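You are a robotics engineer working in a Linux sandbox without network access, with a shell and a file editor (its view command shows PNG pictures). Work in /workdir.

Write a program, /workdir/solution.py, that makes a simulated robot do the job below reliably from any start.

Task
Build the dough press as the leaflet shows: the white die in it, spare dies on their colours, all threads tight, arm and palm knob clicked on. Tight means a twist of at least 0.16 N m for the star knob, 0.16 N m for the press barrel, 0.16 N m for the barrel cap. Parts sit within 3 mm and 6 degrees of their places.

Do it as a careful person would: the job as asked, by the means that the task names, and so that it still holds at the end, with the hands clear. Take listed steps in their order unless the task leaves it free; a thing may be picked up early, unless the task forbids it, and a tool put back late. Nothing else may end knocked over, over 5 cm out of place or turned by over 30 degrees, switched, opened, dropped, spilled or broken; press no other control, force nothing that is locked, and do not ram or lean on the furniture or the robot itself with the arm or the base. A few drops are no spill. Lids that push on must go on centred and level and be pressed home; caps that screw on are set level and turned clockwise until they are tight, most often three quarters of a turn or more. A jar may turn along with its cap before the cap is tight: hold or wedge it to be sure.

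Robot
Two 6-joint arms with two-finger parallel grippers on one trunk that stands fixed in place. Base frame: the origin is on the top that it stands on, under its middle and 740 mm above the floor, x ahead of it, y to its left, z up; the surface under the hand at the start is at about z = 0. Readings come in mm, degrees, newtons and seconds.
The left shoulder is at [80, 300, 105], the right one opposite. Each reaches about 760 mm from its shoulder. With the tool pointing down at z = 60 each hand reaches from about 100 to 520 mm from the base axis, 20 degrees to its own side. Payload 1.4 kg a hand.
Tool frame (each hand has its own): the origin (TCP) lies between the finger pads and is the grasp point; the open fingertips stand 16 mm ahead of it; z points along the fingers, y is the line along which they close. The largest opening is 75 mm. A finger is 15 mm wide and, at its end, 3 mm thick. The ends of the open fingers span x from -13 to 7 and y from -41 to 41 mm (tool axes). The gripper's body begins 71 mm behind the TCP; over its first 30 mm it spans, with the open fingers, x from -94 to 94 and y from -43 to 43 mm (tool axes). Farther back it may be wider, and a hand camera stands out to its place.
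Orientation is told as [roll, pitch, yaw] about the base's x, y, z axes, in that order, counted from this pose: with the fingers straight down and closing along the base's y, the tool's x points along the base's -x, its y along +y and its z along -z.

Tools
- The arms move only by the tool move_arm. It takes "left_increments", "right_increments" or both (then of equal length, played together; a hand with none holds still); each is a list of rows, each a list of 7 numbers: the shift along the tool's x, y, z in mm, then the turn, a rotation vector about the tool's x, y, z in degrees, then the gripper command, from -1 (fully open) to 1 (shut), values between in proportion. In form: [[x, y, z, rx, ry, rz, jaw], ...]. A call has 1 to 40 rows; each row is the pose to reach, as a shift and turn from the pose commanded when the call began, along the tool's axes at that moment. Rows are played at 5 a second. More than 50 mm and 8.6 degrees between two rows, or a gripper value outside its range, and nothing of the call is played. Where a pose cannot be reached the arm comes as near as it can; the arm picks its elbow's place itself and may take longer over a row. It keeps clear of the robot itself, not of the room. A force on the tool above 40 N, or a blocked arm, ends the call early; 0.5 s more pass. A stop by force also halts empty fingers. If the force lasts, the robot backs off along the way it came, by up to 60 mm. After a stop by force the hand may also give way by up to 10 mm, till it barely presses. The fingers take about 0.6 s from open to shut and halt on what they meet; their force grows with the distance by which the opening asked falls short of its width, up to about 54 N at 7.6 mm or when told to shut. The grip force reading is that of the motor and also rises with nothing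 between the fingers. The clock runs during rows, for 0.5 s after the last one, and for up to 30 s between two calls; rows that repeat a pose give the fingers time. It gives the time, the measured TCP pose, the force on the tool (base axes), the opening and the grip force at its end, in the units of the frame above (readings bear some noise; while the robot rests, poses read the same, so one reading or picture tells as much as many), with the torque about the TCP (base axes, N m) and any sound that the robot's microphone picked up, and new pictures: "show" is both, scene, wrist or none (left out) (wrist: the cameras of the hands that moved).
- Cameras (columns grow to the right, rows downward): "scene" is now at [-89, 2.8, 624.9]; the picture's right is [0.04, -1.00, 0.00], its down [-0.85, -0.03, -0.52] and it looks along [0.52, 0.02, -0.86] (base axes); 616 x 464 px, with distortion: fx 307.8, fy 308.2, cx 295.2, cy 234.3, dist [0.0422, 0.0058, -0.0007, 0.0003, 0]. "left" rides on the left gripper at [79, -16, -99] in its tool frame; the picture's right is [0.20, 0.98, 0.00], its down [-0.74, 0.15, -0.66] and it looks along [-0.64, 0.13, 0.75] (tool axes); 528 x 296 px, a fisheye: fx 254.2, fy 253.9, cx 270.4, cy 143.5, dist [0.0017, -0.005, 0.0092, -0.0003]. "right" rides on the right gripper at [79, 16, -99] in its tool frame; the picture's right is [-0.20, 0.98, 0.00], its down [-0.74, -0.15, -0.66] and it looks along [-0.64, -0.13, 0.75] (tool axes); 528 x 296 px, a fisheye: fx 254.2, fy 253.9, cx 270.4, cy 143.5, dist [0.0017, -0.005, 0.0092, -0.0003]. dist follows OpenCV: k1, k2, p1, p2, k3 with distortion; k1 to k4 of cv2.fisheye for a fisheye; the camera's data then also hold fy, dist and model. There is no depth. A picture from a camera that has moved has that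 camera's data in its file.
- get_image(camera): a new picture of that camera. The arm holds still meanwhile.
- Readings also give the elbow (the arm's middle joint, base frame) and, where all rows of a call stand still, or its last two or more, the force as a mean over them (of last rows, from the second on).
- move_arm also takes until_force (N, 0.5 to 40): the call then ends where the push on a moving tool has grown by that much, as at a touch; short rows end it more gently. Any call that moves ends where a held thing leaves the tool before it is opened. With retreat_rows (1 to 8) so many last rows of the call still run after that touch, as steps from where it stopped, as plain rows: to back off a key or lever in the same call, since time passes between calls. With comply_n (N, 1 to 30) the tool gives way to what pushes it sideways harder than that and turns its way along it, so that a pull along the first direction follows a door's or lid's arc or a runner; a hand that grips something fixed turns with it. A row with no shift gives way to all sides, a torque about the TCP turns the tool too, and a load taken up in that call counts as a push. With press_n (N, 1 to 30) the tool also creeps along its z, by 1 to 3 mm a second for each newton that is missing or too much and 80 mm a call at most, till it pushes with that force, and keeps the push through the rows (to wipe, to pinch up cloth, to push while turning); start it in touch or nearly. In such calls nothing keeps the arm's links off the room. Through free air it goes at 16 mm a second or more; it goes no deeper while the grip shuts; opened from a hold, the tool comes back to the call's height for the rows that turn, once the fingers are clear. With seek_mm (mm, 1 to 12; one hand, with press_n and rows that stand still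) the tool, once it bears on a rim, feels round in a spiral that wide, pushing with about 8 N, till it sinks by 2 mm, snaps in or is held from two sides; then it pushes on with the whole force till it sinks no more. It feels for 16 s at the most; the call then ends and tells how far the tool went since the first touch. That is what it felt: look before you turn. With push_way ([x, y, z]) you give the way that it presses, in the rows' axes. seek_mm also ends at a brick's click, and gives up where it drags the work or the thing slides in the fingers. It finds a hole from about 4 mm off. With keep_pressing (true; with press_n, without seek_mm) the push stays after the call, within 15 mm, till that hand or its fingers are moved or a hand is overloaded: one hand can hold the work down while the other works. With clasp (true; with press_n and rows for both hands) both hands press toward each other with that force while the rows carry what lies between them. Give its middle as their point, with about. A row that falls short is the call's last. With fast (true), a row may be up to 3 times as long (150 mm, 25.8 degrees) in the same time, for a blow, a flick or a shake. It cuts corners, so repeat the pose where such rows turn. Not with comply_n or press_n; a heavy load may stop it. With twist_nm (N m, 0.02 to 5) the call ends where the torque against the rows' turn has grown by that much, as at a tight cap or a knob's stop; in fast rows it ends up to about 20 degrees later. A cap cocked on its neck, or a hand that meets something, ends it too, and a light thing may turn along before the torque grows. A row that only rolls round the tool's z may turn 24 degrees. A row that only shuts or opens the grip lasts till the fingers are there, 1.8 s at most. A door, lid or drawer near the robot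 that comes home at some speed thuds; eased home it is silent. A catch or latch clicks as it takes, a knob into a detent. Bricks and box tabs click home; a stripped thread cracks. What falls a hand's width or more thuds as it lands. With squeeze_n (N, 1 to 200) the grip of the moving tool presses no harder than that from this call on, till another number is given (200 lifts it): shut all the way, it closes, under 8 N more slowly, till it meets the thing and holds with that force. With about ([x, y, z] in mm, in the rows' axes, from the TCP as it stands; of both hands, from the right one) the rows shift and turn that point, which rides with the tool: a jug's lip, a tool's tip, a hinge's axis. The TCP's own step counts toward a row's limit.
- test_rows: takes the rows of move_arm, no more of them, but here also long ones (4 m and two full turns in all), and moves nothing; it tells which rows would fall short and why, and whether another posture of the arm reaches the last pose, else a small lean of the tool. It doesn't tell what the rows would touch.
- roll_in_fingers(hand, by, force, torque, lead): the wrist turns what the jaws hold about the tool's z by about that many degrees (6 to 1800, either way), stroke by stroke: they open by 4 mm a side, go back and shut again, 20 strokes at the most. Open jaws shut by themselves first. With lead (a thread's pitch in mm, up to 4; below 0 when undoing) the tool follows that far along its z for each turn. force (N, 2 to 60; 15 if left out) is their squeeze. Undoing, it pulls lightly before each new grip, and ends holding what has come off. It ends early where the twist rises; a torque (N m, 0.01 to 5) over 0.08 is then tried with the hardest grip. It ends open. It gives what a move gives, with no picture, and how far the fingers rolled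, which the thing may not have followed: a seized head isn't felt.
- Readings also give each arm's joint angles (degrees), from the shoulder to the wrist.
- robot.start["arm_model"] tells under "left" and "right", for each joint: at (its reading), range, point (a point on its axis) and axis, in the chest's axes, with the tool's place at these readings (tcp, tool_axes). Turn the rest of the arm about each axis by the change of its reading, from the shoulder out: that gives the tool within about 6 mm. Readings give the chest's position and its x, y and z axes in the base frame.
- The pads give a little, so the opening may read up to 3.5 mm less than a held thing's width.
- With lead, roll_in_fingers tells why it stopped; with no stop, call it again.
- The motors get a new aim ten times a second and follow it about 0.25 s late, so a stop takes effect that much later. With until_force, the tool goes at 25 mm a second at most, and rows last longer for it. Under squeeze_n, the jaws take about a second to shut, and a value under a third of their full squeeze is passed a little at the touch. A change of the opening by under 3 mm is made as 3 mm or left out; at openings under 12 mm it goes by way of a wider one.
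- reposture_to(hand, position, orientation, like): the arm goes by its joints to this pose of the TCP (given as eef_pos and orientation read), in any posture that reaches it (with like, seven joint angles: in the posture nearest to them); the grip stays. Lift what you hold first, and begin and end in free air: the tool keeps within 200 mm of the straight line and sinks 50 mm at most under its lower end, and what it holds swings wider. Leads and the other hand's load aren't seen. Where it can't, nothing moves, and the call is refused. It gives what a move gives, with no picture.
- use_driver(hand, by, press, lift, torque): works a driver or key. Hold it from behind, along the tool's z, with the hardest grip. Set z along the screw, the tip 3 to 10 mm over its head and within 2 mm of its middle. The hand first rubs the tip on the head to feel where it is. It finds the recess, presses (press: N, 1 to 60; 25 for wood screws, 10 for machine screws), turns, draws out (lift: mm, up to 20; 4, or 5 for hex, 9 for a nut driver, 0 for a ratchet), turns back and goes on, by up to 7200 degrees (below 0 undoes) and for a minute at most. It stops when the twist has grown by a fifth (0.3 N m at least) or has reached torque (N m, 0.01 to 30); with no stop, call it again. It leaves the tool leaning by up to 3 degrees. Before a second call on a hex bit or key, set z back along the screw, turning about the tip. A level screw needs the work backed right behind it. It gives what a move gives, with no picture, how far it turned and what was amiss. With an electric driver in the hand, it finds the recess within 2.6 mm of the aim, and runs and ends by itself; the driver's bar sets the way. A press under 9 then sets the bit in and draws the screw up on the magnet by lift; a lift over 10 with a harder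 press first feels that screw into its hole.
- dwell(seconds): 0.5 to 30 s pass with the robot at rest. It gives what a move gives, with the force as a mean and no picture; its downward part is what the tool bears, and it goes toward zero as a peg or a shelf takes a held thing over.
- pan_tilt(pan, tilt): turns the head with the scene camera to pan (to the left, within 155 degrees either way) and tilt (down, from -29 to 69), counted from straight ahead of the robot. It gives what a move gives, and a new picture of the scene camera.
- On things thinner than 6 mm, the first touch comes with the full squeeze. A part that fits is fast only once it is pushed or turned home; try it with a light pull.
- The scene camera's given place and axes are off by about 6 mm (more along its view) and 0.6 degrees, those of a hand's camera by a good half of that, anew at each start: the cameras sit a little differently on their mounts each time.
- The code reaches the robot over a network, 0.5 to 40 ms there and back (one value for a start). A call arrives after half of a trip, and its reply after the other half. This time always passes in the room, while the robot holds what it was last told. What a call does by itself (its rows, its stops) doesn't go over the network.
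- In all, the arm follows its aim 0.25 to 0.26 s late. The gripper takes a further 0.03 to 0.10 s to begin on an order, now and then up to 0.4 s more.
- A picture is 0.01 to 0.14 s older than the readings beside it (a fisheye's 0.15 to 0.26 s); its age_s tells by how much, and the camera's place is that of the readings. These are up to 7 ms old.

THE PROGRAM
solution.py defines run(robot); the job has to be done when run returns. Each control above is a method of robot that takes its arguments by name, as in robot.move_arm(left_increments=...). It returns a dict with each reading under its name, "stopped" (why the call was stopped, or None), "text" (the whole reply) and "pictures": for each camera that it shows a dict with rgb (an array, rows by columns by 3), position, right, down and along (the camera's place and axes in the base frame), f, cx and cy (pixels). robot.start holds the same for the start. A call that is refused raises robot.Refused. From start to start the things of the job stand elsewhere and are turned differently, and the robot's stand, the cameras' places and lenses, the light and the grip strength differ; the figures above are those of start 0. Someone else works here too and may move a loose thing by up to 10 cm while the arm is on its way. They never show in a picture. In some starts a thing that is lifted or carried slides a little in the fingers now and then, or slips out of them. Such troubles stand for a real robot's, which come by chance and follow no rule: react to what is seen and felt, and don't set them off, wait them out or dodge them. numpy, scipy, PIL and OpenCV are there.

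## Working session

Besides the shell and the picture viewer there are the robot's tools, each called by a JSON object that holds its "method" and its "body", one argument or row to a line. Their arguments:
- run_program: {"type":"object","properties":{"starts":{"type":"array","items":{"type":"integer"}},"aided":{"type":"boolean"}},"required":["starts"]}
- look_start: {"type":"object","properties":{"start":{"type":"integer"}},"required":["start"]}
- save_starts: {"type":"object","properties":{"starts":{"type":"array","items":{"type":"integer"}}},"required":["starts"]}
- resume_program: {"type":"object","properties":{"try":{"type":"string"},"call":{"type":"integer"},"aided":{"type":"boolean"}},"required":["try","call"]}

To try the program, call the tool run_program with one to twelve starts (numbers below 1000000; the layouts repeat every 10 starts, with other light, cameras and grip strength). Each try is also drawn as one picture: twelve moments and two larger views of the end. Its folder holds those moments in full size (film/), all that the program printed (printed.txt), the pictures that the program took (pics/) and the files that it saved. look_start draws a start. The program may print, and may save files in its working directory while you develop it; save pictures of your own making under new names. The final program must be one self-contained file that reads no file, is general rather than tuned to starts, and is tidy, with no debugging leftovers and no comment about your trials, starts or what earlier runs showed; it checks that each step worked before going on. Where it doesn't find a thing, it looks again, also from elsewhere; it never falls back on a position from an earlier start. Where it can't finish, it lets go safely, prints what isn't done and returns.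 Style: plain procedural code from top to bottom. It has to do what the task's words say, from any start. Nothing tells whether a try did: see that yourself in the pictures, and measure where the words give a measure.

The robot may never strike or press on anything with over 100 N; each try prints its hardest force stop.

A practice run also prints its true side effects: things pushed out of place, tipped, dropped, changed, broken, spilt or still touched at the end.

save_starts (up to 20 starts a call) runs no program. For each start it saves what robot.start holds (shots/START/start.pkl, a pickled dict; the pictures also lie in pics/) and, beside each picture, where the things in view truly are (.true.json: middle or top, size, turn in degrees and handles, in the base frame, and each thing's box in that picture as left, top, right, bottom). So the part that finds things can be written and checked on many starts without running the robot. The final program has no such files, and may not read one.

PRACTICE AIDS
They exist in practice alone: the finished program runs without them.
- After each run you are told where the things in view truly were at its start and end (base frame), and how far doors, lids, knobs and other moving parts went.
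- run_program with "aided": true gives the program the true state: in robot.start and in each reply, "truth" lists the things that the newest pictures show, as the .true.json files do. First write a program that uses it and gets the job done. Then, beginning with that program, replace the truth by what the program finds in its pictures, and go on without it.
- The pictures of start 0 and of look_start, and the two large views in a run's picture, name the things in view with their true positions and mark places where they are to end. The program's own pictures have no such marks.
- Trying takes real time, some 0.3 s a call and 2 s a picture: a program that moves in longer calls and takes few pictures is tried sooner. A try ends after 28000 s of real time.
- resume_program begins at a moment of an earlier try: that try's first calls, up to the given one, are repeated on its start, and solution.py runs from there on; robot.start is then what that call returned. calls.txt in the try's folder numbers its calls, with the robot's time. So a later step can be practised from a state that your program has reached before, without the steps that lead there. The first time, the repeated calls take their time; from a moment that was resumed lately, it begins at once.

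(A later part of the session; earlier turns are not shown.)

```bash
cd /workdir/runs/034_start316; awk -F'[][ ]' '$2>=880 && $2<=1110' log.txt | cut -c1-260 | grep -v "^\[[0-9]*\] act" | head -230
```

```text
[880 1527s]    move l 12 {'fast': True} [273.4 147.3 214.6] e [  5. -27. 125.  39.  34.  -1.] F [1.3, 1.6, 2.7] [0.08, -0.02, 0.12] op 75.0 
[880 1527s] << watch left . . right camera True
[882 1527s] spot stand right True m 0.85 n 25 s 2.7 d [0.4 2.5 0.1 0.  0.1 0.5] 
[882 1527s] spot press arm right True m 0.59 n 71 s 0.5 d [-0.2 -0.3  0.1  0.  -0.  -0.1] 
[882 1527s] spot barrel right True m 0.81 n 53 s 1.1 d [ 0.6 -0.8  0.1  0.1  0.  -0.4] 
[882 1527s] spot plunger right True m 0.63 n 40 s 0.1 d [ 0. -0. -0. -0. -0.  0.] 
[882 1527s] spot stand left  True m 0.72 n 110 s 0.7 d [-0.3 -0.3  0.  -0.1 -0.   0.2] err [ 0.6 -0.4  0.9] tilt 0/0
[882 1527s] spot press arm left  True m 0.62 n 161 s 1.8 d [-0.1  0.1 -0.2 -0.1 -0.1  0.1] err [0.9 0.4 0.2] tilt 0/0
[882 1527s] spot barrel left  True m 0.68 n 116 s 1.7 d [ 0.3 -0.3 -0.2  0.1  0.1 -0.1] err [ 0.8 -1.1 -0.7] tilt 1/0
[882 1527s] spot plunger left  True m 0.84 n 35 s 0.6 d [-0.2  0.1  0.1  0.  -0.2 -0. ] err [ 0.2 -1.5 -1.6] tilt 1/0
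[882 1527s] spot barrel cap right True m 0.74 n 100 s 0.9 d [-0.5  0.   0.  -0.4 -0.6  0. ] 
[882 1527s] spot barrel cap left  True m 0.65 n 100 s 1.4 d [ 0.3 -0.2  0.4  0.2 -0.1  0. ] err [ 0.8 -1.4  0.3] tilt 1/0
[882 1527s]    agree 0.72
[882 1527s]    agree 0.63
[882 1527s] spot barrel cap right True m 0.74 n 100 s 0.1 d [-1.   0.3 -0.2 -0.4 -0.6  0. ] 
[882 1527s] spot barrel cap left  True m 0.65 n 100 s 1.9 d [ 1.1 -0.6  0.7  0.2 -0.1  0. ] err [ 0.7 -1.4  0.3] tilt 1/0
[882 1527s]    agree 0.72
[882 1527s]    agree 0.64
[882 1527s]   == STUDY barrel cap [ 0.  -0.2  0.5] tilt [-0.6  0.2] sd [0.3, 0.24, 0.25] barrel cap c=[331.0, 57.0, 188.0] yaw -109.0 tilt 0 (call 882)
[882 1527s] >> check_seat barrel cap right
[884 1527s] spot stand right True m 0.74 n 25 s 0.1 d [-0.  0.  0.  0.  0.  0.] 
[884 1527s] spot press arm right True m 0.63 n 67 s 0.7 d [-0.1 -0.1  0.1  0.   0.   0.1] 
[884 1527s] spot barrel right True m 0.82 n 52 s 0.9 d [ 0.2 -0.2 -0.   0.   0.  -0.1] 
[884 1527s] spot plunger right True m 0.64 n 40 s 0.1 d [ 0.  -0.  -0.1 -0.  -0.   0. ] 
[884 1527s] spot stand left  True m 0.73 n 110 s 1.4 d [-0.4  0.1 -0.   0.   0.1  0. ] err [ 0.5 -0.3  0.8] tilt 0/0
[884 1527s] spot press arm left  True m 0.65 n 156 s 3.4 d [-0.2  0.1  0.1 -0.1 -0.1  0. ] err [0.8 0.5 0.3] tilt 0/0
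[884 1527s] spot barrel left  True m 0.68 n 117 s 0.8 d [ 0.   0.1 -0.1  0.   0.   0. ] err [ 0.7 -1.  -0.7] tilt 1/0
[884 1527s] spot plunger left  True m 0.84 n 33 s 0.1 d [-0. -0. -0.  0. -0. -0.] err [ 0.3 -1.4 -1.7] tilt 1/0
[884 1527s] spot barrel cap right True m 0.75 n 100 s 0.7 d [-0.1 -0.  -0.4 -0.1 -0.   0. ] 
[884 1527s] spot barrel cap left  True m 0.63 n 100 s 1.2 d [-0.   0.1  0.1  0.2 -0.   0. ] err [ 0.8 -1.3  0.1] tilt 0/0
[884 1527s]    agree 0.74
[884 1527s]    agree 0.60
[884 1527s] spot barrel cap right True m 0.76 n 100 s 0.1 d [-0.7  0.4 -0.7 -0.   0.   0. ] 
[884 1527s] spot barrel cap left  True m 0.63 n 100 s 1.6 d [ 0.5 -0.2  0.5  0.2 -0.   0. ] err [ 0.9 -1.2 -0. ] tilt 0/0
[884 1527s]    agree 0.75
[884 1527s]    agree 0.60
[884 1527s] spot barrel cap right True m 0.76 n 100 s 0.0 d [-0.8  0.4 -0.8 -0.   0.  -0. ] 
[884 1527s] spot barrel cap left  True m 0.62 n 100 s 1.5 d [ 0.5 -0.2  0.5  0.2 -0.   0. ] err [ 0.9 -1.1 -0. ] tilt 0/0
[884 1527s]    agree 0.75
[884 1527s]    agree 0.60
[884 1527s]   == STUDY barrel cap [ 0.  -0.2  0.3] tilt [-0.7  0.1] sd [0.28, 0.23, 0.22] barrel cap c=[331.0, 57.0, 188.0] yaw -109.0 tilt 0 (call 884)
[884 1527s] << check_seat barrel cap right 
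[884 1527s] << fit_part barrel cap 
[885 1527s] spot stand scene True m 0.76 n 382 s 1.7 d [-0.  -0.4  0.  -0.   0.  -0.1] err [ 0.2 -0.1  0.8] tilt 0/0
[885 1527s] >> fit_part palm knob
[885 1527s] SNAP palm knob
[885 1527s] >> plan palm knob
[885 1527s] >> body_cost right palm knob .
[886 1535s]    move l 9 {'fast': True} [344.9 301.1 519.2] e [  1. -36.  94.  15.  92.  -3.] F [-0.1, 0.2, -3.2] [0.08, 0.15, -0.03] op 75.0 
[887 1535s]   test right hand would fall short: row 31 (row 31: the arm would meet the robot's body; short by 9.0 mm and 0.0 degrees; another posture of the arm reaches the last pose)
[887 1535s] << body_cost right palm knob . 12
[887 1535s] >> body_cost right palm knob .
[888 1535s]   test every row is in reach
[888 1535s] << body_cost right palm knob . 0
[888 1535s] << plan palm knob ('right', 10, 40, '(214.0 -248.0 8.0 | 0.0 0.0 yaw 0.0)')
[888 1535s] >> grasp palm knob right .
[889 1539s]    move r 14 {'fast': True} [ 154.6 -321.2   68.8] e [-22. -16. 135.  75.  86.  20.] F [4.5, -0.1, 0.9] [0.04, -0.01, 0.09] op 75.0 
[890 1539s] spot palm knob right True m 0.66 n 81 s 0.4 d [-1.2 -1.5  0.1  0.1 -0.4  0. ] err [-1.6 -2.6  0.1] tilt 0/0
[891 1540s]    move r 4 {'fast': False} [ 152.5 -321.2   57.4] e [-23. -15. 137.  73.  85.  19.] F [0.3, 1.3, 2.9] [-0.02, 0.06, -0.04] op 60.0 
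[892 1542s]    move r 6 {'fast': False} [ 148.8 -316.3   36. ] e [-22. -14. 141.  68.  85.  19.] F [-0.2, -2.4, 2.7] [0.0, 0.06, 0.11] op 60.0 
[893 1543s]    move r 4 {'fast': False} [ 147.1 -316.6   31.6] e [-22. -14. 142.  66.  85.  19.] F [4.0, -1.7, 0.8] [0.03, 0.05, -0.07] op 60.0 
[894 1544s]    move r 1 {'fast': False, 'squeeze_n': 200} [ 147.9 -315.8   31.2] e [-22. -14. 142.  66.  85.  19.] F [2.5, -3.8, 1.1] [0.07, 0.02, -0.03] op 38.4 
[894 1544s] << grasp palm knob right . True
[895 1546s]    move r 5 {'fast': False} [ 148.8 -316.3   60.9] e [-22. -17. 137.  74.  85.  19.] F [-1.9, -1.7, -3.3] [0.02, -0.08, 0.08] op 38.4 
[895 1546s] >> set_down palm knob right .
[896 1550s]    move r 16 {'fast': True} [ 212.3 -245.8   62.7] e [ 30.  -2. 124.  71.  94. -38.] F [5.5, 2.2, 0.9] [-0.06, 0.03, -0.1] op 38.4 
[897 1550s] spot palm knob right True m 0.65 n 63 s 0.1 d [ 0.1 -0.2 -0.2 -0.1 -0.3  0.1] err [-1.6 -1.3 -0.7] tilt 1/1
[897 1550s]    agree 0.65
[897 1550s] spot palm knob right True m 0.74 n 60 s 5.9 d [  4.2  -5.2   0.1 -14.1 -10.9  -0.1] err [-1.  -0.1 -1.2] tilt 18/1
[897 1550s]    agree 0.73
[898 1552s]    move r 4 {'fast': False} [ 213.1 -247.1   44.9] e [ 30.  -1. 127.  67.  95. -38.] F [0.6, -1.5, 2.7] [0.03, 0.12, 0.04] op 38.4 
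[899 1554s]    move r 7 {'fast': False} [ 214.6 -247.2   39.1] e [ 30.   0. 128.  65.  95. -38.] F [-1.3, 1.6, 6.1] [0.16, 0.01, 0.04] op 38.4 
[899 1554s] >> let_go palm knob right . .
[900 1555s]    move r 1 {'fast': False, 'squeeze_n': 200} [ 215.6 -246.8   36.6] e [ 30.   0. 128.  65.  95. -38.] F [-1.2, 1.2, 3.0] [0.05, 0.08, 0.03] op 60.5 
[901 1557s]    move r 8 {'fast': False} [ 216.8 -240.1   75.4] e [ 31.  -1. 121.  74.  94. -37.] F [1.6, -1.1, -4.2] [-0.04, -0.08, 0.06] op 60.5 
[901 1557s] << let_go palm knob right . . 
[901 1557s] << set_down palm knob right . 
[901 1557s] >> plan palm knob
[901 1557s] >> body_cost left palm knob .
[902 1560s]    move r 12 {'fast': True} [ 322.1 -303.1  521.4] e [ -0. -36.  95.  20.  90.  -4.] F [-0.1, 2.6, -3.8] [-0.05, 0.12, -0.05] op 60.5 
[903 1560s]   test every row is in reach
[903 1560s] << body_cost left palm knob . 0
[903 1560s] << plan palm knob ('left', 40, 40, None)
[903 1560s] >> grasp palm knob left .
[904 1562s]    repo l 0  [343.4 302.9 523. ] e [  1. -36.  94.  14.  93.  -3.] F [-1.1, 0.6, -0.7] [0.02, 0.01, -0.02] op 75.0 
[905 1566s]    move l 20 {'fast': True} [ 194.7 -225.8   82.9] e [77. 34. 76. 26. 96.  3.] F [-0.5, 2.4, 0.9] [-0.06, 0.01, 0.05] op 75.0 
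[906 1566s] spot palm knob left  False m 0.44 n 90 s 0.4 d [ 0.  0.  0. -0. -0.  0.] err [-0.6 -0.8  0. ] tilt 0/0
[906 1566s] SCAN left camera {'palm knob': None}
[906 1566s] << grasp palm knob left . False
[906 1566s] >> survey
[907 1572s]    move l 17 {'fast': True} [344.2 305.5 517.3] e [  1. -37.  96.  13.  93.  -2.] F [0.1, -2.2, 4.7] [-0.02, 0.13, 0.08] op 75.0 
[908 1574s]    pan_ r 0 {'pan': 25.0, 'tilt': 58.0} [ 321.  -302.6  525.1] e [ -0. -36.  95.  20.  89.  -3.] F [0.0, 2.4, -2.8] [-0.04, 0.13, -0.08] op 60.5 
[908 1574s] spot stand scene True m 0.77 n 378 s 0.8 d [-0.1 -0.2 -0.  -0.   0.   0. ] err [ 0.  -0.2  0.8] tilt 0/0
[908 1574s] SCAN scene camera {'palm knob': [-0.0, -1.0]}
[909 1578s]    pan_ r 0 {'pan': 0.24612570182530824, 'tilt': 57.0} [ 320.7 -302.8  525.6] e [ -0. -36.  94.  20.  89.  -3.] F [-1.2, 1.7, -2.1] [-0.06, 0.1, -0.08] op 60.5 
[909 1578s] spot stand scene True m 0.77 n 384 s 0.7 d [-0.  -0.1  0.  -0.   0.  -0. ] err [-0.1 -0.1  0.8] tilt 0/0
[909 1578s] << survey 
[909 1578s] >> look_closely palm knob
[909 1578s] >> watch right . .
[910 1579s]    repo r 0  [ 321.4 -302.   525.1] e [ -0. -36.  94.  20.  89.  -3.] F [-0.2, 0.7, -0.1] [-0.02, -0.03, -0.01] op 60.5 
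[911 1582s]    move r 14 {'fast': True} [ 198.2 -241.8  114. ] e [  9. -13. 120.  79.  83.  15.] F [1.8, -0.8, 2.5] [-0.01, -0.08, 0.02] op 75.0 
[911 1582s] << watch right . . True
[912 1582s] SCAN right camera {'palm knob': None}
[912 1582s] << look_closely palm knob False
[912 1582s] >> plan palm knob
[912 1582s] >> body_cost left palm knob .
[913 1586s]    move r 11 {'fast': True} [ 323.2 -305.6  520.8] e [ -1. -36.  95.  20.  89.  -3.] F [-0.3, 1.3, -3.5] [0.06, 0.15, 0.07] op 75.0 
[914 1586s]   test every row is in reach
[914 1586s] << body_cost left palm knob . 0
[914 1586s] << plan palm knob ('left', 40, 40, None)
[914 1586s] >> grasp palm knob left .
[915 1588s]    repo l 0  [347.1 304.3 513.1] e [  1. -37.  96.  13.  93.  -2.] F [0.7, 0.1, 1.1] [-0.06, 0.02, -0.01] op 75.0 
[916 1592s]    move l 19 {'fast': True} [ 202.8 -215.2   69.5] e [75. 33. 78. 26. 92. -2.] F [0.2, 0.7, 2.3] [-0.09, 0.04, -0.01] op 75.0 
[917 1592s] spot palm knob left  False m 0.49 n 89 s 0.1 d [-0.  0.  0.  0.  0.  0.] err [-0.  -0.7 -0. ] tilt 0/0
[917 1592s] SCAN left camera {'palm knob': None}
[917 1592s] << grasp palm knob left . False
[917 1592s] >> survey
[918 1598s]    move l 17 {'fast': True} [346.  304.8 515. ] e [  1. -36.  96.  14.  93.  -2.] F [0.0, -3.0, 4.1] [0.06, 0.1, -0.07] op 75.0 
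[919 1600s]    pan_ r 0 {'pan': 25.0, 'tilt': 58.0} [ 321.8 -305.5  524.5] e [ -1. -36.  95.  20.  89.  -3.] F [0.0, 1.3, -2.6] [0.03, 0.11, 0.08] op 75.0 
[919 1600s] spot stand scene True m 0.76 n 380 s 0.3 d [-0.  -0.1  0.   0.  -0.   0. ] err [-0.2 -0.1  0.8] tilt 0/0
[919 1600s] SCAN scene camera {'palm knob': [-0.0, -1.0]}
[920 1604s]    pan_ r 0 {'pan': 0.2574364747710636, 'tilt': 57.0} [ 321.5 -305.7  524.9] e [ -1. -36.  95.  20.  89.  -3.] F [0.2, 0.1, -2.5] [0.05, 0.12, 0.08] op 75.0 
[920 1604s] spot stand scene True m 0.79 n 383 s 0.3 d [-0.  -0.1  0.  -0.   0.   0. ] err [-0.2 -0.1  0.8] tilt 0/0
[920 1604s] << survey 
[920 1604s] >> look_closely palm knob
[920 1604s] >> watch right . .
[921 1605s]    repo r 0  [ 322.3 -305.   524.5] e [ -1. -36.  95.  20.  89.  -3.] F [0.3, 0.0, 0.3] [-0.02, 0.0, 0.06] op 75.0 
[922 1608s]    move r 14 {'fast': True} [ 205.4 -242.7  121.3] e [  9. -12. 118.  80.  83.  14.] F [0.7, -1.5, 2.4] [-0.05, -0.07, 0.06] op 75.0 
[922 1608s] << watch right . . True
[923 1608s] SCAN right camera {'palm knob': None}
[923 1608s] << look_closely palm knob False
[923 1608s] >> plan palm knob
[923 1608s] >> body_cost left palm knob .
[924 1612s]    move r 11 {'fast': True} [ 320.1 -305.2  524.1] e [ -1. -36.  95.  20.  89.  -3.] F [0.3, -0.6, -3.2] [0.06, 0.14, 0.08] op 75.0 
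[925 1612s]   test every row is in reach
[925 1612s] << body_cost left palm knob . 0
[925 1612s] << plan palm knob ('left', 40, 40, None)
[925 1612s] >> grasp palm knob left .
[926 1614s]    repo l 0  [347.  304.2 513.7] e [  1. -36.  96.  14.  93.  -2.] F [-0.3, 0.3, -0.1] [0.02, 0.0, 0.01] op 75.0 
[927 1618s]    move l 20 {'fast': True} [ 204.  -219.9   69.5] e [75. 35. 76. 27. 92. -2.] F [-0.2, 5.5, -0.9] [-0.04, 0.05, -0.1] op 75.0 
[928 1618s] spot palm knob left  False m 0.48 n 89 s 1.0 d [ 0.  0.  0. -0.  0. -0.] err [-0.1 -0.7  0. ] tilt 0/0
[928 1618s] SCAN left camera {'palm knob': None}
[928 1618s] << grasp palm knob left . False
[928 1618s] >> survey
[929 1624s]    move l 16 {'fast': True} [346.1 300.1 517.7] e [  3. -36.  95.  14.  95.  -2.] F [-0.5, -2.8, -3.3] [-0.06, 0.16, -0.03] op 75.0 
[930 1625s]    pan_ r 0 {'pan': 25.0, 'tilt': 58.0} [ 319.  -305.2  526.7] e [ -1. -36.  94.  20.  89.  -3.] F [0.3, 0.3, -1.7] [0.03, 0.13, 0.09] op 75.0 
[930 1625s] spot stand scene True m 0.77 n 381 s 0.1 d [-0. -0. -0.  0.  0.  0.] err [-0.3 -0.1  0.8] tilt 0/0
[930 1625s] SCAN scene camera {'palm knob': [-0.0, -1.0]}
[931 1629s]    pan_ r 0 {'pan': 0.26350855512727556, 'tilt': 57.0} [ 318.8 -304.8  527.1] e [ -1. -36.  94.  20.  90.  -3.] F [0.6, -0.9, -1.1] [0.04, 0.17, 0.03] op 75.0 
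[931 1629s] spot stand scene True m 0.78 n 383 s 0.3 d [-0. -0.  0.  0.  0.  0.] err [-0.3 -0.1  0.8] tilt 0/0
[931 1629s] << survey 
[931 1629s] >> look_closely palm knob
[931 1629s] >> watch right . .
[932 1630s]    repo r 0  [ 319.7 -305.   526.5] e [ -1. -36.  94.  20.  90.  -3.] F [1.2, -0.5, 0.3] [0.0, 0.02, 0.01] op 75.0 
[933 1633s]    move r 14 {'fast': True} [ 201.4 -244.7  118. ] e [  8. -13. 119.  79.  83.  14.] F [1.3, -1.6, 2.4] [-0.04, -0.06, 0.07] op 75.0 
[933 1633s] << watch right . . True
[934 1633s] SCAN right camera {'palm knob': None}
[934 1633s] << look_closely palm knob False
[934 1633s] >> plan palm knob
[934 1633s] >> body_cost left palm knob .
[935 1637s]    move r 11 {'fast': True} [ 320.6 -305.   522.9] e [ -1. -36.  95.  20.  90.  -3.] F [-0.1, 2.4, -2.5] [0.03, 0.12, -0.01] op 75.0 
[936 1637s]   test every row is in reach
[936 1637s] << body_cost left palm knob . 0
[936 1637s] << plan palm knob ('left', 40, 40, None)
[936 1637s] >> grasp palm knob left .
[937 1639s]    repo l 0  [345.6 299.6 519.2] e [  3. -36.  95.  14.  95.  -2.] F [-0.8, -0.4, 0.0] [-0.02, 0.0, 0.04] op 75.0 
[938 1643s]    move l 20 {'fast': True} [ 201.3 -212.9   63.9] e [75. 34. 78. 27. 92. -2.] F [-1.8, 8.9, -1.9] [-0.07, -0.01, -0.1] op 75.0 
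[939 1643s] spot palm knob left  False m 0.50 n 89 s 1.0 d [ 0.  0.  0.  0. -0.  0.] err [-0.  -0.7  0. ] tilt 0/0
[939 1643s] SCAN left camera {'palm knob': None}
[939 1643s] << grasp palm knob left . False
[939 1643s] >> survey
[940 1648s]    move l 16 {'fast': True} [346.8 306.2 517.1] e [  2. -36.  95.  14.  94.  -2.] F [-0.9, -2.9, 3.7] [0.02, 0.14, 0.08] op 75.0 
[941 1650s]    pan_ r 0 {'pan': 25.0, 'tilt': 58.0} [ 319.1 -305.2  527.4] e [ -1. -36.  95.  20.  89.  -3.] F [0.1, 1.9, -1.3] [0.07, 0.12, 0.0] op 75.0 
[941 1650s] spot stand scene True m 0.77 n 381 s 0.1 d [-0. -0. -0.  0.  0.  0.] err [-0.3 -0.1  0.8] tilt 0/0
[941 1650s] SCAN scene camera {'palm knob': None}
[942 1654s]    pan_ r 0 {'pan': -22.0, 'tilt': 60.0} [ 319.  -305.3  527.7] e [ -1. -36.  95.  20.  90.  -3.] F [-0.7, 1.6, -2.1] [0.11, 0.14, -0.01] op 75.0 
[942 1654s] spot stand scene True m 0.78 n 383 s 0.2 d [-0.  -0.1  0.   0.   0.  -0. ] err [-0.4 -0.1  0.8] tilt 0/0
[942 1654s] SCAN scene camera {'palm knob': None}
[943 1656s]    pan_ r 0 {'pan': 8.164153942265358, 'tilt': 57.0} [ 318.6 -305.4  528.1] e [ -1. -36.  95.  20.  90.  -3.] F [0.8, 2.2, -1.4] [0.07, 0.09, 0.01] op 75.0 
[943 1656s] spot stand scene True m 0.80 n 381 s 0.2 d [-0. -0. -0.  0.  0.  0.] err [-0.4 -0.1  0.8] tilt 0/0
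[943 1656s] SCAN scene camera {'palm knob': None}
[943 1656s] << survey 
[943 1656s] >> survey
[944 1659s]    pan_ r 0 {'pan': 25.0, 'tilt': 58.0} [ 318.5 -305.5  528.2] e [ -1. -36.  95.  20.  90.  -3.] F [0.9, 1.8, -1.5] [0.08, 0.11, -0.01] op 75.0 
[944 1659s] spot stand scene True m 0.77 n 381 s 0.1 d [-0. -0.  0.  0. -0.  0.] err [-0.4 -0.1  0.8] tilt 0/0
[944 1659s] SCAN scene camera {'palm knob': [4.0, -6.0]}
[945 1674s]    pan_ r 0 {'pan': 0.23823896458015348, 'tilt': 57.0} [ 318.2 -305.7  529.5] e [ -1. -36.  94.  20.  90.  -3.] F [-0.6, 0.3, -1.0] [0.05, 0.11, 0.01] op 75.0 
[945 1674s] spot stand scene True m 0.78 n 383 s 0.2 d [-0. -0. -0.  0. -0.  0.] err [-0.4 -0.1  0.8] tilt 0/0
[945 1674s] << survey 
[945 1674s] >> look_closely palm knob
[945 1674s] >> watch right . .
[946 1675s]    repo r 0  [ 319.5 -305.4  528.6] e [ -1. -36.  94.  20.  89.  -3.] F [0.6, 1.1, 0.2] [0.03, 0.05, 0.02] op 75.0 
[947 1678s]    move r 14 {'fast': True} [ 207.6 -242.7  115.3] e [  6. -14. 120.  77.  82.  24.] F [1.0, -1.9, 1.8] [-0.07, -0.08, 0.07] op 75.0 
[947 1678s] << watch right . . True
[948 1678s] SCAN right camera {'palm knob': [0.0, 1.0]}
[948 1678s] << look_closely palm knob False
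[948 1678s] >> plan palm knob
[948 1678s] >> body_cost left palm knob .
[949 1696s]    move r 11 {'fast': True} [ 321.3 -305.8  520.8] e [ -1. -36.  95.  20.  89.  -3.] F [-0.2, 2.6, -4.1] [0.09, 0.11, 0.1] op 75.0 
[950 1696s]   test every row is in reach
[950 1696s] << body_cost left palm knob . 0
[950 1696s] << plan palm knob ('left', 75, 40, None)
[950 1696s] >> grasp palm knob left .
[951 1697s]    repo l 0  [349.3 305.3 511.7] e [  1. -36.  96.  13.  94.  -2.] F [1.0, 0.3, -0.5] [0.0, 0.04, 0.01] op 75.0 
[952 1702s]    move l 20 {'fast': True} [ 219.2 -214.8   69.2] e [ 70.  36.  74.  34.  69. -58.] F [-0.3, 1.6, 0.8] [-0.09, -0.04, 0.08] op 75.0 
[953 1702s] spot palm knob left  False m 0.38 n 104 s 7.6 d [ 0.  0. -0. -0.  0. -0.] err [0.4 1.3 4.7] tilt 40/0
[953 1702s] SCAN left camera {'palm knob': None}
[953 1702s] << grasp palm knob left . False
[953 1702s] >> survey
[954 1729s]    move l 17 {'fast': True} [347.1 300.5 513.9] e [  3. -36.  96.  14.  95.  -3.] F [0.3, -2.2, -3.5] [0.09, 0.09, -0.07] op 75.0 
[955 1731s]    pan_ r 0 {'pan': 25.0, 'tilt': 58.0} [ 318.8 -306.9  527.9] e [ -1. -36.  94.  20.  89.  -3.] F [-0.9, 0.7, -1.5] [0.06, 0.13, 0.07] op 75.0 
[955 1731s] spot stand scene True m 0.78 n 381 s 0.1 d [-0. -0.  0.  0. -0.  0.] err [-0.4 -0.   0.8] tilt 0/0
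[955 1731s] SCAN scene camera {'palm knob': [4.0, -6.0]}
[956 1746s]    pan_ r 0 {'pan': 0.2481525638942177, 'tilt': 57.0} [ 318.5 -307.   529. ] e [ -1. -36.  94.  20.  89.  -3.] F [0.2, 0.7, -0.7] [0.04, 0.12, 0.02] op 75.0 
[956 1746s] spot stand scene True m 0.78 n 383 s 0.1 d [-0. -0. -0.  0.  0. -0.] err [-0.4 -0.   0.8] tilt 0/0
[956 1746s] << survey 
[956 1746s] >> look_closely palm knob
[956 1746s] >> watch right . .
[957 1748s]    repo r 0  [ 319.3 -306.5  528.5] e [ -1. -36.  94.  20.  89.  -3.] F [0.0, -0.2, 0.0] [0.0, -0.01, 0.05] op 75.0 
[958 1751s]    move r 14 {'fast': True} [ 207.9 -244.9  116.4] e [  6. -13. 120.  78.  82.  23.] F [0.8, -1.4, 1.9] [-0.07, -0.12, 0.07] op 75.0 
[958 1751s] << watch right . . True
[959 1751s] SCAN right camera {'palm knob': [2.0, -2.0]}
[959 1751s] << look_closely palm knob False
[959 1751s] >> plan palm knob
[959 1751s] >> body_cost left palm knob .
[960 1770s]    move r 11 {'fast': True} [ 320.7 -303.6  519.5] e [ -0. -37.  96.  20.  90.  -3.] F [-0.2, 2.8, -4.2] [0.05, 0.16, 0.07] op 75.0 
[961 1770s]   test every row is in reach
[961 1770s] << body_cost left palm knob . 0
[961 1770s] << plan palm knob ('left', 50, 40, None)
[961 1770s] >> grasp palm knob left .
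```

```bash
cd /workdir; cat src/20_shapes.py; cat dev/hooks.py | head -150
```

```text
# ---------------------------------------------------------------- shapes
# A shape has edges (point, direction, radius of rounding, weight) to match with pictures, and convex solids
# (sign, planes, cylinder) that hide things and are in the way.

def ring(r, z, x=0.0, y=0.0, weight=1.0):
    a = np.linspace(0, 2 * np.pi, int(max(12, 2.2 * r)), endpoint=False)
    c, s, o = np.cos(a), np.sin(a), np.zeros_like(a)
    return np.c_[x + r * c, y + r * s, z + o, -s, c, o, o, o + weight]


def line(p, q, weight=1.0, radius=0.0, gap=3.0):
    p, q = np.array(p, float), np.array(q, float)
    n = int(max(2, norm(q - p) / gap))
    along = (np.arange(n)[:, None] + 0.5) / n
    return np.c_[p + along * (q - p), np.tile(unit(q - p), (n, 1)), np.full(n, radius), np.full(n, weight)]


def flanks(r, z0, z1, x=0.0, y=0.0, weight=1.0):
    return np.vstack([line((x, y, z0), (x, y, z1), weight, k) for k in (r, -r)])


def corners(a, b, x=0.0, y=0.0):
    return [(x + a, y + b), (x - a, y + b), (x - a, y - b), (x + a, y - b)]


def outline(points, z, weight=1.0, gap=3.0):
    return np.vstack([line((*points[k - 1], z), (*points[k], z), weight, gap=gap) for k in range(len(points))])


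def uprights(points, z0, z1, weight=1.0):
    return np.vstack([line((*p, z0), (*p, z1), weight) for p in points])


def drum(r, z0, z1, x=0.0, y=0.0, sign=1):
    return sign, np.array([[0, 0, 1, -z1], [0, 0, -1, z0]], float), (x, y, r)


def hull(points, sign=1):
    return sign, np.unique(ConvexHull(points).equations.round(6), axis=0), None


def prism(points, z0, z1, sign=1):
    return hull([(*p, z) for p in points for z in (z0, z1)], sign)


def shape(edges, solids):
    edges = np.vstack(edges)
    middle = (edges[:, :3].min(0) + edges[:, :3].max(0)) / 2
    size = (norm(edges[:, :3] - middle, axis=1) + abs(edges[:, 6])).max()
    return {'edges': edges, 'solids': solids, 'middle': middle, 'size': size, 'hides itself': True}


def distance(solids, points):
    """How far points lie outside the solids; below 0 inside."""
    out = np.full(points.shape[:-1], np.inf)
    for sign, planes, cylinder in solids:
        d = (points @ planes[:, :3].T + planes[:, 3]).max(-1)
        if cylinder:
            d = np.maximum(d, np.hypot(points[..., 0] - cylinder[0], points[..., 1] - cylinder[1]) - cylinder[2])
        out = np.minimum(out, d) if sign > 0 else np.maximum(out, -d)
    return out


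def blocked(solids, points, eye, grown):
    """Which points the solids, grown by so much, hide from the eye."""
    way = unit(eye - points)
    probes = []
    for sign, planes, cylinder in solids:
        if sign < 0:
            continue
        slope = way @ planes[:, :3].T + 1e-9
        t = -(points @ planes[:, :3].T + planes[:, 3] - grown) / slope
        near, far = np.where(slope < 0, t, 0.6).max(1), np.where(slope > 0, t, np.inf).min(1)
        if cylinder:
            p, d = points[:, :2] - cylinder[:2], way[:, :2]
            a, b = (d * d).sum(1) + 1e-9, (p * d).sum(1)
            root = np.sqrt(np.maximum(b * b - a * ((p * p).sum(1) - (cylinder[2] + grown) ** 2), 0))
            near, far = np.maximum(near, (-b - root) / a), np.minimum(far, (root - b) / a)
        probes += [np.maximum(near, 0.6) + 0.1, far - 0.1]
    t = np.clip(np.stack(probes, 1), 0.6, norm(eye - points, axis=1, keepdims=True))
    return (distance(solids, points[:, None] + t[..., None] * way[:, None]) < grown).any(1)


POCKETS = {'red die': -99.0, 'yellow die': -33.0, 'green die': 33.0, 'blue die': 99.0}
POCKET_ROW, POST, PRESS_AXIS, PIN_BLOCK = -42.0, (-60.0, 36.0), (30.0, 36.0), (112.0, 45.0)
PLATE_TOP, POCKET_FLOOR, POST_TOP, TENON_TOP, STUD_TOP, BLOCK_TOP = 16.0, 12.0, 93.5, 105.3, 120.0, 38.0


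def stand_shape():
    edges = [outline(corners(134, 74), PLATE_TOP, 0.7, 5), ring(27.1, PLATE_TOP, *PRESS_AXIS),
             ring(2.3, BLOCK_TOP, *PIN_BLOCK), flanks(3.75, TENON_TOP, STUD_TOP - 2, *POST)]
    solids = [prism(corners(134, 74), 0, PLATE_TOP), drum(27.1, POCKET_FLOOR, 30, *PRESS_AXIS, -1)]
    for x in POCKETS.values():
        edges += [ring(16.8, 12.1, x, POCKET_ROW, 2), ring(23.85, PLATE_TOP, x, POCKET_ROW)]
        solids.append(drum(23.85, POCKET_FLOOR, 30, x, POCKET_ROW, -1))
    for place, half, z0, z1 in ((POST, 11.5, PLATE_TOP, POST_TOP), (POST, 6.85, POST_TOP, TENON_TOP),
                                (PIN_BLOCK, 8.85, PLATE_TOP, BLOCK_TOP)):
        square = corners(half, half, *place)
        edges += [uprights(square, z0, z1), outline(square, z1), outline(square, z0, 0.5)]
        solids.append(prism(square, 0, z1))
    return shape(edges, solids + [drum(3.75, 0, STUD_TOP, *POST)])


def arm_shape():
    block, bar = corners(15.8, 15.8), corners(21.5, 10.8, 37.3)
    edges = [ring(26.8, 19.7, 90), ring(23.4, 19.7, 90), ring(26.8, 11.5, 90), ring(33, 11.5, 90), ring(33, 0, 90, 0, 0.5),
             ring(18.7, 14.8, 90), ring(23.4, 14.8, 90, 0, 0.5), ring(18.7, 0, 90, 0, 0.5), outline(block, 11.5, 1.5),
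             outline(block, 0, 0.7), uprights(block, 0, 11.5, 0.5), outline(corners(7.35, 7.35), 11.5, 2, 2.5)]
    edges += [line((15.8, y, z), (59, y, z), weight) for y in (10.8, -10.8) for z, weight in ((11.3, 1.5), (0.5, 0.7))]
    solids = [drum(33, 0, 11.5, 90), drum(26.8, 0, 19.7, 90), prism(block, 0, 11.5), prism(bar, 0.5, 11.3),
              drum(23.4, 14.8, 30, 90, 0, -1), drum(18.7, -1, 30, 90, 0, -1), prism(corners(7.35, 7.35), -1, 30, -1)]
    return shape(edges, solids)


def hand_shape(opening):
    edges, solids = [], [prism(corners(54, 50, -42), -130, -66)]
    for s in (1, -1):
        tip = [(x, y, 15.1) for x in (6.7, -5.9) for y in (0, 2.7)]
        knee = [(7.4, 7.1, -12.6), (9.3, 0, -12.6), (-26.1, 0, -12.6), (-26.1, 5, -12.6)]
        root = [(9, 30, -50), (14.5, 30, -70), (14.5, 0, -70), (-90, 0, -62), (-90, 26, -62)]
        slider = [(x, y, z) for x in (16, -60) for y in (-30, 30) for z in (-60, -70)]
        ends = [(-5.9, 0, 15), (-34.4, 0, -24), (6.7, 2.7, 15.1), (7.4, 7.1, -12.6), (7.4, 18.6, -40), (6.7, 0, 15.1)]
        tip, knee, root, slider, ends = ((np.array(p) + (0, opening / 2, 0)) * (1, s, 1) for p in (tip, knee, root, slider, ends))
        solids += [hull(np.r_[tip, knee]), hull(np.r_[knee, root]), hull(slider)]
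        edges += [line(ends[a], ends[b], gap=2.5) for a, b in ((0, 1), (2, 3), (3, 4), (5, 0), (5, 2))]
    return {**shape(edges, solids), 'size': 400.0, 'hides itself': False}


def leaflet_shape():
    sheet = [(-96, -210, 0), (-96, 210, 0), (38, 210, 265), (38, -210, 265)]
    return shape([line(sheet[k - 1], sheet[k], gap=8) for k in range(4)], [hull(sheet + [(97, -210, 0), (97, 210, 0)])])


STAR = np.array([(16.85 + 1.15 * np.cos(6 * a)) * np.array([np.cos(a), np.sin(a)]) for a in np.radians(np.arange(0, 360, 15))])
DIE = shape([ring(22.6, 11.1), ring(22.5, 0.5, weight=0.7), flanks(23, 2, 10)], [drum(22.5, 0.5, 11.1)])
BOARD = shape([outline(corners(125, 125), 8, gap=6)], [prism(corners(125, 125), 0, 8)])
SHAPES = {
    'stand': stand_shape(), 'leaflet': leaflet_shape(), 'left board': BOARD, 'right board': BOARD,
    'holder': shape([ring(22, 30), ring(22, 0)], [drum(22, 0, 30)]),
    'red die': DIE, 'yellow die': DIE, 'green die': DIE, 'blue die': DIE, 'white die': DIE,
    'cleaning pin': shape([ring(6.5, 61), ring(6.5, 21.5), flanks(6.5, 21.5, 61), flanks(1.5, 0, 21, weight=0.4)],
                          [drum(6.5, 21.5, 61), drum(1.5, 0, 22)]),
    'drip cup': shape([ring(26, 33.7), ring(23.9, 33.7), ring(26, 1, weight=0.5), ring(23.9, 3, weight=0.4), flanks(26, 1, 33)],
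                      [drum(26, 0, 33.7), drum(23.9, 3, 40, sign=-1)]),
    'press arm': arm_shape(),
    'star knob': shape([outline(STAR, 19), outline(STAR, 5, 0.7), ring(3.9, 19), ring(10.5, 0), flanks(10.5, 0, 5)]
                       + [flanks(5, 5, 19, *(lobe * 13 / 18)) for lobe in STAR[::4]], [prism(STAR[::4], 5, 19), drum(10.5, 0, 6)]),
    'barrel': shape([ring(30, 0), ring(27.9, 0, weight=0.5), ring(30, 12), flanks(30, 0, 12), flanks(26.5, 12, 85),
                     ring(26.5, 85), ring(24.3, 85, weight=0.7)],
                    [drum(30, 0, 12), drum(26.5, 1, 85), drum(24.3, -1, 90, sign=-1), drum(27.9, -1, 8, sign=-1)]),
    'plunger': shape([ring(23, 10), ring(23, 0, weight=0.5), flanks(23, 0, 10), flanks(4.9, 10, 115), ring(4.9, 115), ring(4.9, 10)],
                     [drum(23, 0, 10), drum(4.9, 0, 115)]),
    'barrel cap': shape([ring(30.2, 16), ring(5.45, 16), ring(30.2, 0, weight=0.6), flanks(30.2, 0, 16)],
                        [drum(30, 0, 16), drum(5.45, -1, 20, sign=-1)]),
    'palm knob': shape([ring(20.1, 17.5), ring(20.1, 29), flanks(20.1, 17.5, 29), ring(14.5, 34, weight=0.4), ring(11.7, 0),
                        flanks(11.7, 0, 17.5)], [drum(20, 17.5, 29), drum(17, 18, 31.5), drum(14.5, 18, 34), drum(11.7, 0, 18)]),
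}
FLAT = ('left board', 'right board', 'holder')



# ================= DEV ONLY
import pickle, time, traceback, os
np.set_printoptions(precision=1,suppress=True,linewidth=220)
DEV={'n':0,'log':open('log.txt','w'),'pics':[],'t0':time.time(),'truth':{},'k':0}
TRUE={'dough press stand':'stand','dough press leaflet':'leaflet','die board':'left board','press parts board':'right board','steel drip cup':'drip cup','press plunger':'plunger','press barrel':'barrel',**{c+' press die':c+' die' for c in('red','yellow','green','blue','white')}}
def log(*a):
    print('[%d %.0fs]'%(DEV['n'],JOB['reading']['time']),*a,file=DEV['log']);DEV['log'].flush()
def say(*a): log(*a);print('[%d]'%DEV['n'],*a)
def true_pose(n,t):
    R=turn('z',t['yaw']+(90 if n=='leaflet' else 0));c=t['centre']
    if n in('stand','leaflet','left board','right board'): return shift(c[0],c[1],0)@R
    return shift(*c)@R@shift(-53.5*(n=='press arm'),0,-t['size'][2]/2)
def brief(T): return '(%.1f %.1f %.1f | %.1f %.1f yaw %.1f)'%(*T[:3,3],np.degrees(T[0,2]),np.degrees(T[1,2]),angle(T[1,0],T[0,0]))
_act=act
def act(control,**k):
    DEV['n']+=1
    r=_act(control,**k)
    for t in r.get('truth') or []: DEV['truth'][TRUE.get(t['name'],t['name'])]=dict(t,n=DEV['n'])
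    extra=[l for l in r['text'].split('\n') if not l.startswith(('time:','left_','right_','chest','head pan','left joints','right joints')) and l.strip()]
    if control=='test_rows': log('  test',r['text'][:200].replace('\n',' / '))
    elif control!='get_image':
        h=k.get('hand') or ('left' if 'left_increments' in k else 'right')
        o={a:(np.round(b,2).tolist() if a in('push_way','about') else b) for a,b in k.items() if 'increments' not in a and a not in('hand','position','orientation')}
        log('  ',control[:4],h[0],len(k.get(h+'_increments',[])),o or '',where(h)[:3,3],'e',JOB[h]['motors'].round(0),'F',r[h+'_wrist_force'],r[h+'_wrist_torque'],'op',r[h+'_opening'],' / '.join(extra)[:400])
    return r
_take_in=take_in
def take_in(camera,picture):
    p=_take_in(camera,picture);p['fits']=[];p['n']=DEV['n'];flush_pics();DEV['pics'].append(p)
    pickle.dump(({k:v for k,v in JOB.items() if k!='robot' and k!='reading'},{k:v for k,v in JOB['reading'].items() if k!='pictures'},{k:p[k] for k in p if k not in('smooth','channels','level','ridges','fits','maps')},DEV['truth']),open('v%03d.pkl'%DEV['n'],'wb'))
    return p
def flush_pics():
    for p in DEV['pics']:
        im=cv2.resize(np.ascontiguousarray(p['rgb'][...,::-1]),None,fx=2,fy=2,interpolation=cv2.INTER_CUBIC)
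        for f in p['fits']:
            for u,g in zip(f['pixels'],f['hits']):
                x,y=np.round((u+.5)*2-.5).astype(int)
                if 0<=x<im.shape[1]-1 and 0<=y<im.shape[0]-1: im[y:y+2,x:x+2]=(0,255,0) if g>.4 else (255,0,255)
        cv2.imwrite('v%03d.jpg'%p['n'],im[::-1,::-1] if p['model']=='fisheye' else im)
    DEV['pics']=[]
_match=match
def match(name,picture,*a,**k):
    f=_match(name,picture,*a,**k);DEV['last']=f
    if f: picture.setdefault('fits',[]).append(f)
    return f
_spot=spot
def spot(name,picture,*a,**k):
    before=relative(name,picture['camera'])[0];r=_spot(name,picture,*a,**k);f=DEV['last']
    d=untwist(inv(before)@relative(name,picture['camera'])[0]);t=DEV['truth'].get(name);e=''
    if t and t['n']==picture.get('n'):
        c=apply(where(name),np.array([[53.5*(name=='press arm'),0,t['size'][2]/2]]))[0];e='err %s tilt %.0f/%s'%(c-t['centre'],lean(where(name)),t.get('tilt',0))
    log('spot',name,picture['camera'][:5],r,'m %.2f n %d s %.1f'%(f['match'],f['amount'],f['strain']) if f else '','d',d,e)
    return r
def snapshot(tag):
    pickle.dump({k:v for k,v in JOB.items() if k!='robot' and k!='reading'},open('snap%03d.pkl'%DEV['n'],'wb'));log('SNAP',tag)
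def guarded(f):
    def run(robot):
        try: f(robot)
        except Exception: say(traceback.format_exc()[-900:])
        flush_pics();pickle.dump(DEV.get('steers'),open('steers.pkl','wb'));say('real %.0f s, sim %.0f s, cpu %.0f s'%(time.time()-DEV['t0'],JOB['reading']['time'],time.process_time()))
    return run
_glide=glide
def glide(hand,T,*a,**k):
    r=_glide(hand,T,*a,**k);l=load_of(hand)
    if l and norm(offset(l[0])[:2])<12:
        S=seat_of(l[0]);w=inv(S)@T@l[1]
        log('      want',w[:3,3],'got',offset(l[0]),'tilt',np.degrees((inv(S)@where(l[0]))[:2,2]),'f',np.array(k.get('force',0)),'lead',JOB[hand]['command']-JOB[hand]['motors'])
    return r
def seen(name): 
    t=DEV['truth'].get(name,{});return '%s c=%s yaw %s tilt %s (call %s)'%(name,t.get('centre'),t.get('yaw'),t.get('tilt'),t.get('n'))
_swing=swing
def swing(name,h,grip,hs,*c,**k):
    A=seat_of(name);r=_swing(name,h,grip,hs,*c,**k);a,b=hs
    w=inv(A@turn('z',b))@where(h)@inv(grip)
    if b<a: log('      swing %.0f short %.1f'%(b-a,angle(w[1,0],w[0,0])),w[:3,3],'h %.1f'%c[0][1],'tq',r[h+'_wrist_torque'],'grip',r[h+'_grip_force'],'STOP' if r['stopped'] else '')
    return r
_study=study
def study(name,*cameras):
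    r=_study(name,*cameras);T=inv(seat_of(name))@where(name);c=relative(name,STEPS[name][0])[2]
    log('  == STUDY',name,offset(name),'tilt',np.degrees(T[:2,2]),'sd',np.sqrt(np.diag(c))[:3].round(2).tolist(),seen(name));return r
_agreement=agreement
def agreement(name,picture):
    r=_agreement(name,picture);log('   agree %.2f'%r);return r
_steer=steer
def steer(hand,way,rest=2,force=(0,0,0),**k):
    a=JOB[hand];m0=a['motors'].copy();sag=a['sag'].copy();r=_steer(hand,way,rest,force,**k);l=load_of(hand)
    DEV.setdefault('steers',[]).append(dict(n=DEV['n'],hand=hand,way=np.array(way),m0=m0,m=a['motors'],c=a['command'],push=a['push'],sag=sag,rest=rest,force=np.array(force),load=l,u=lead_for(hand,posture(hand),(0,0,1))-lead_for(hand,posture(hand),0),q=posture(hand)))
    return r
def traced(name,show=lambda r:''):
    f=globals()[name]
    def g(*a,**k):
        w=[x if isinstance(x,(str,float,int)) else '.' for x in a];log('>>',name,*w)
        if name=='fit_part': snapshot(a[0])
        r=f(*a,**k);log('<<',name,*w,show(r));return r
    globals()[name]=g
for _n in ('survey','calibrate','fold_napkin','fit_part','withdraw','put_aside','set_down','take_hold_again','surround','check_seat','feel_in','let_go'): traced(_n)
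traced('look_closely',str);traced('body_cost',str);traced('grasp',str);traced('line_up',str);traced('watch',str)
traced('plan',lambda r:(r[0],round(angle(np.hypot(r[1]['pose'][0,2],r[1]['pose'][1,2]),-r[1]['pose'][2,2])),r[1]['width'],None if r[2] is None else brief(r[2])))
_scan=scan
def scan(picture,names):
    was=[n for n in names if lost(n)];_scan(picture,names);picture['fits']=[f for f in picture.get('fits',[]) if f['match']>.5]
    def err(n):
        t=DEV['truth'].get(n);return (apply(where(n),np.array([[53.5*(n=='press arm'),0,t['size'][2]/2]]))[0]-t['centre'])[:2].round().tolist() if t else middle_of(n)
    if was: log('SCAN',picture['camera'],{n:None if lost(n) else err(n) for n in was})
def attempt(action,*a):
    try: action(*a)
    except (RuntimeError,ValueError,JOB['robot'].Refused) as e:
        say('TROUBLE',a,str(e)[:300]);DEV['troubles']=DEV.get('troubles',0)+1
        if DEV['troubles']>DEV.get('most',99): raise Exception('too many troubles')
        return False
    return True
```

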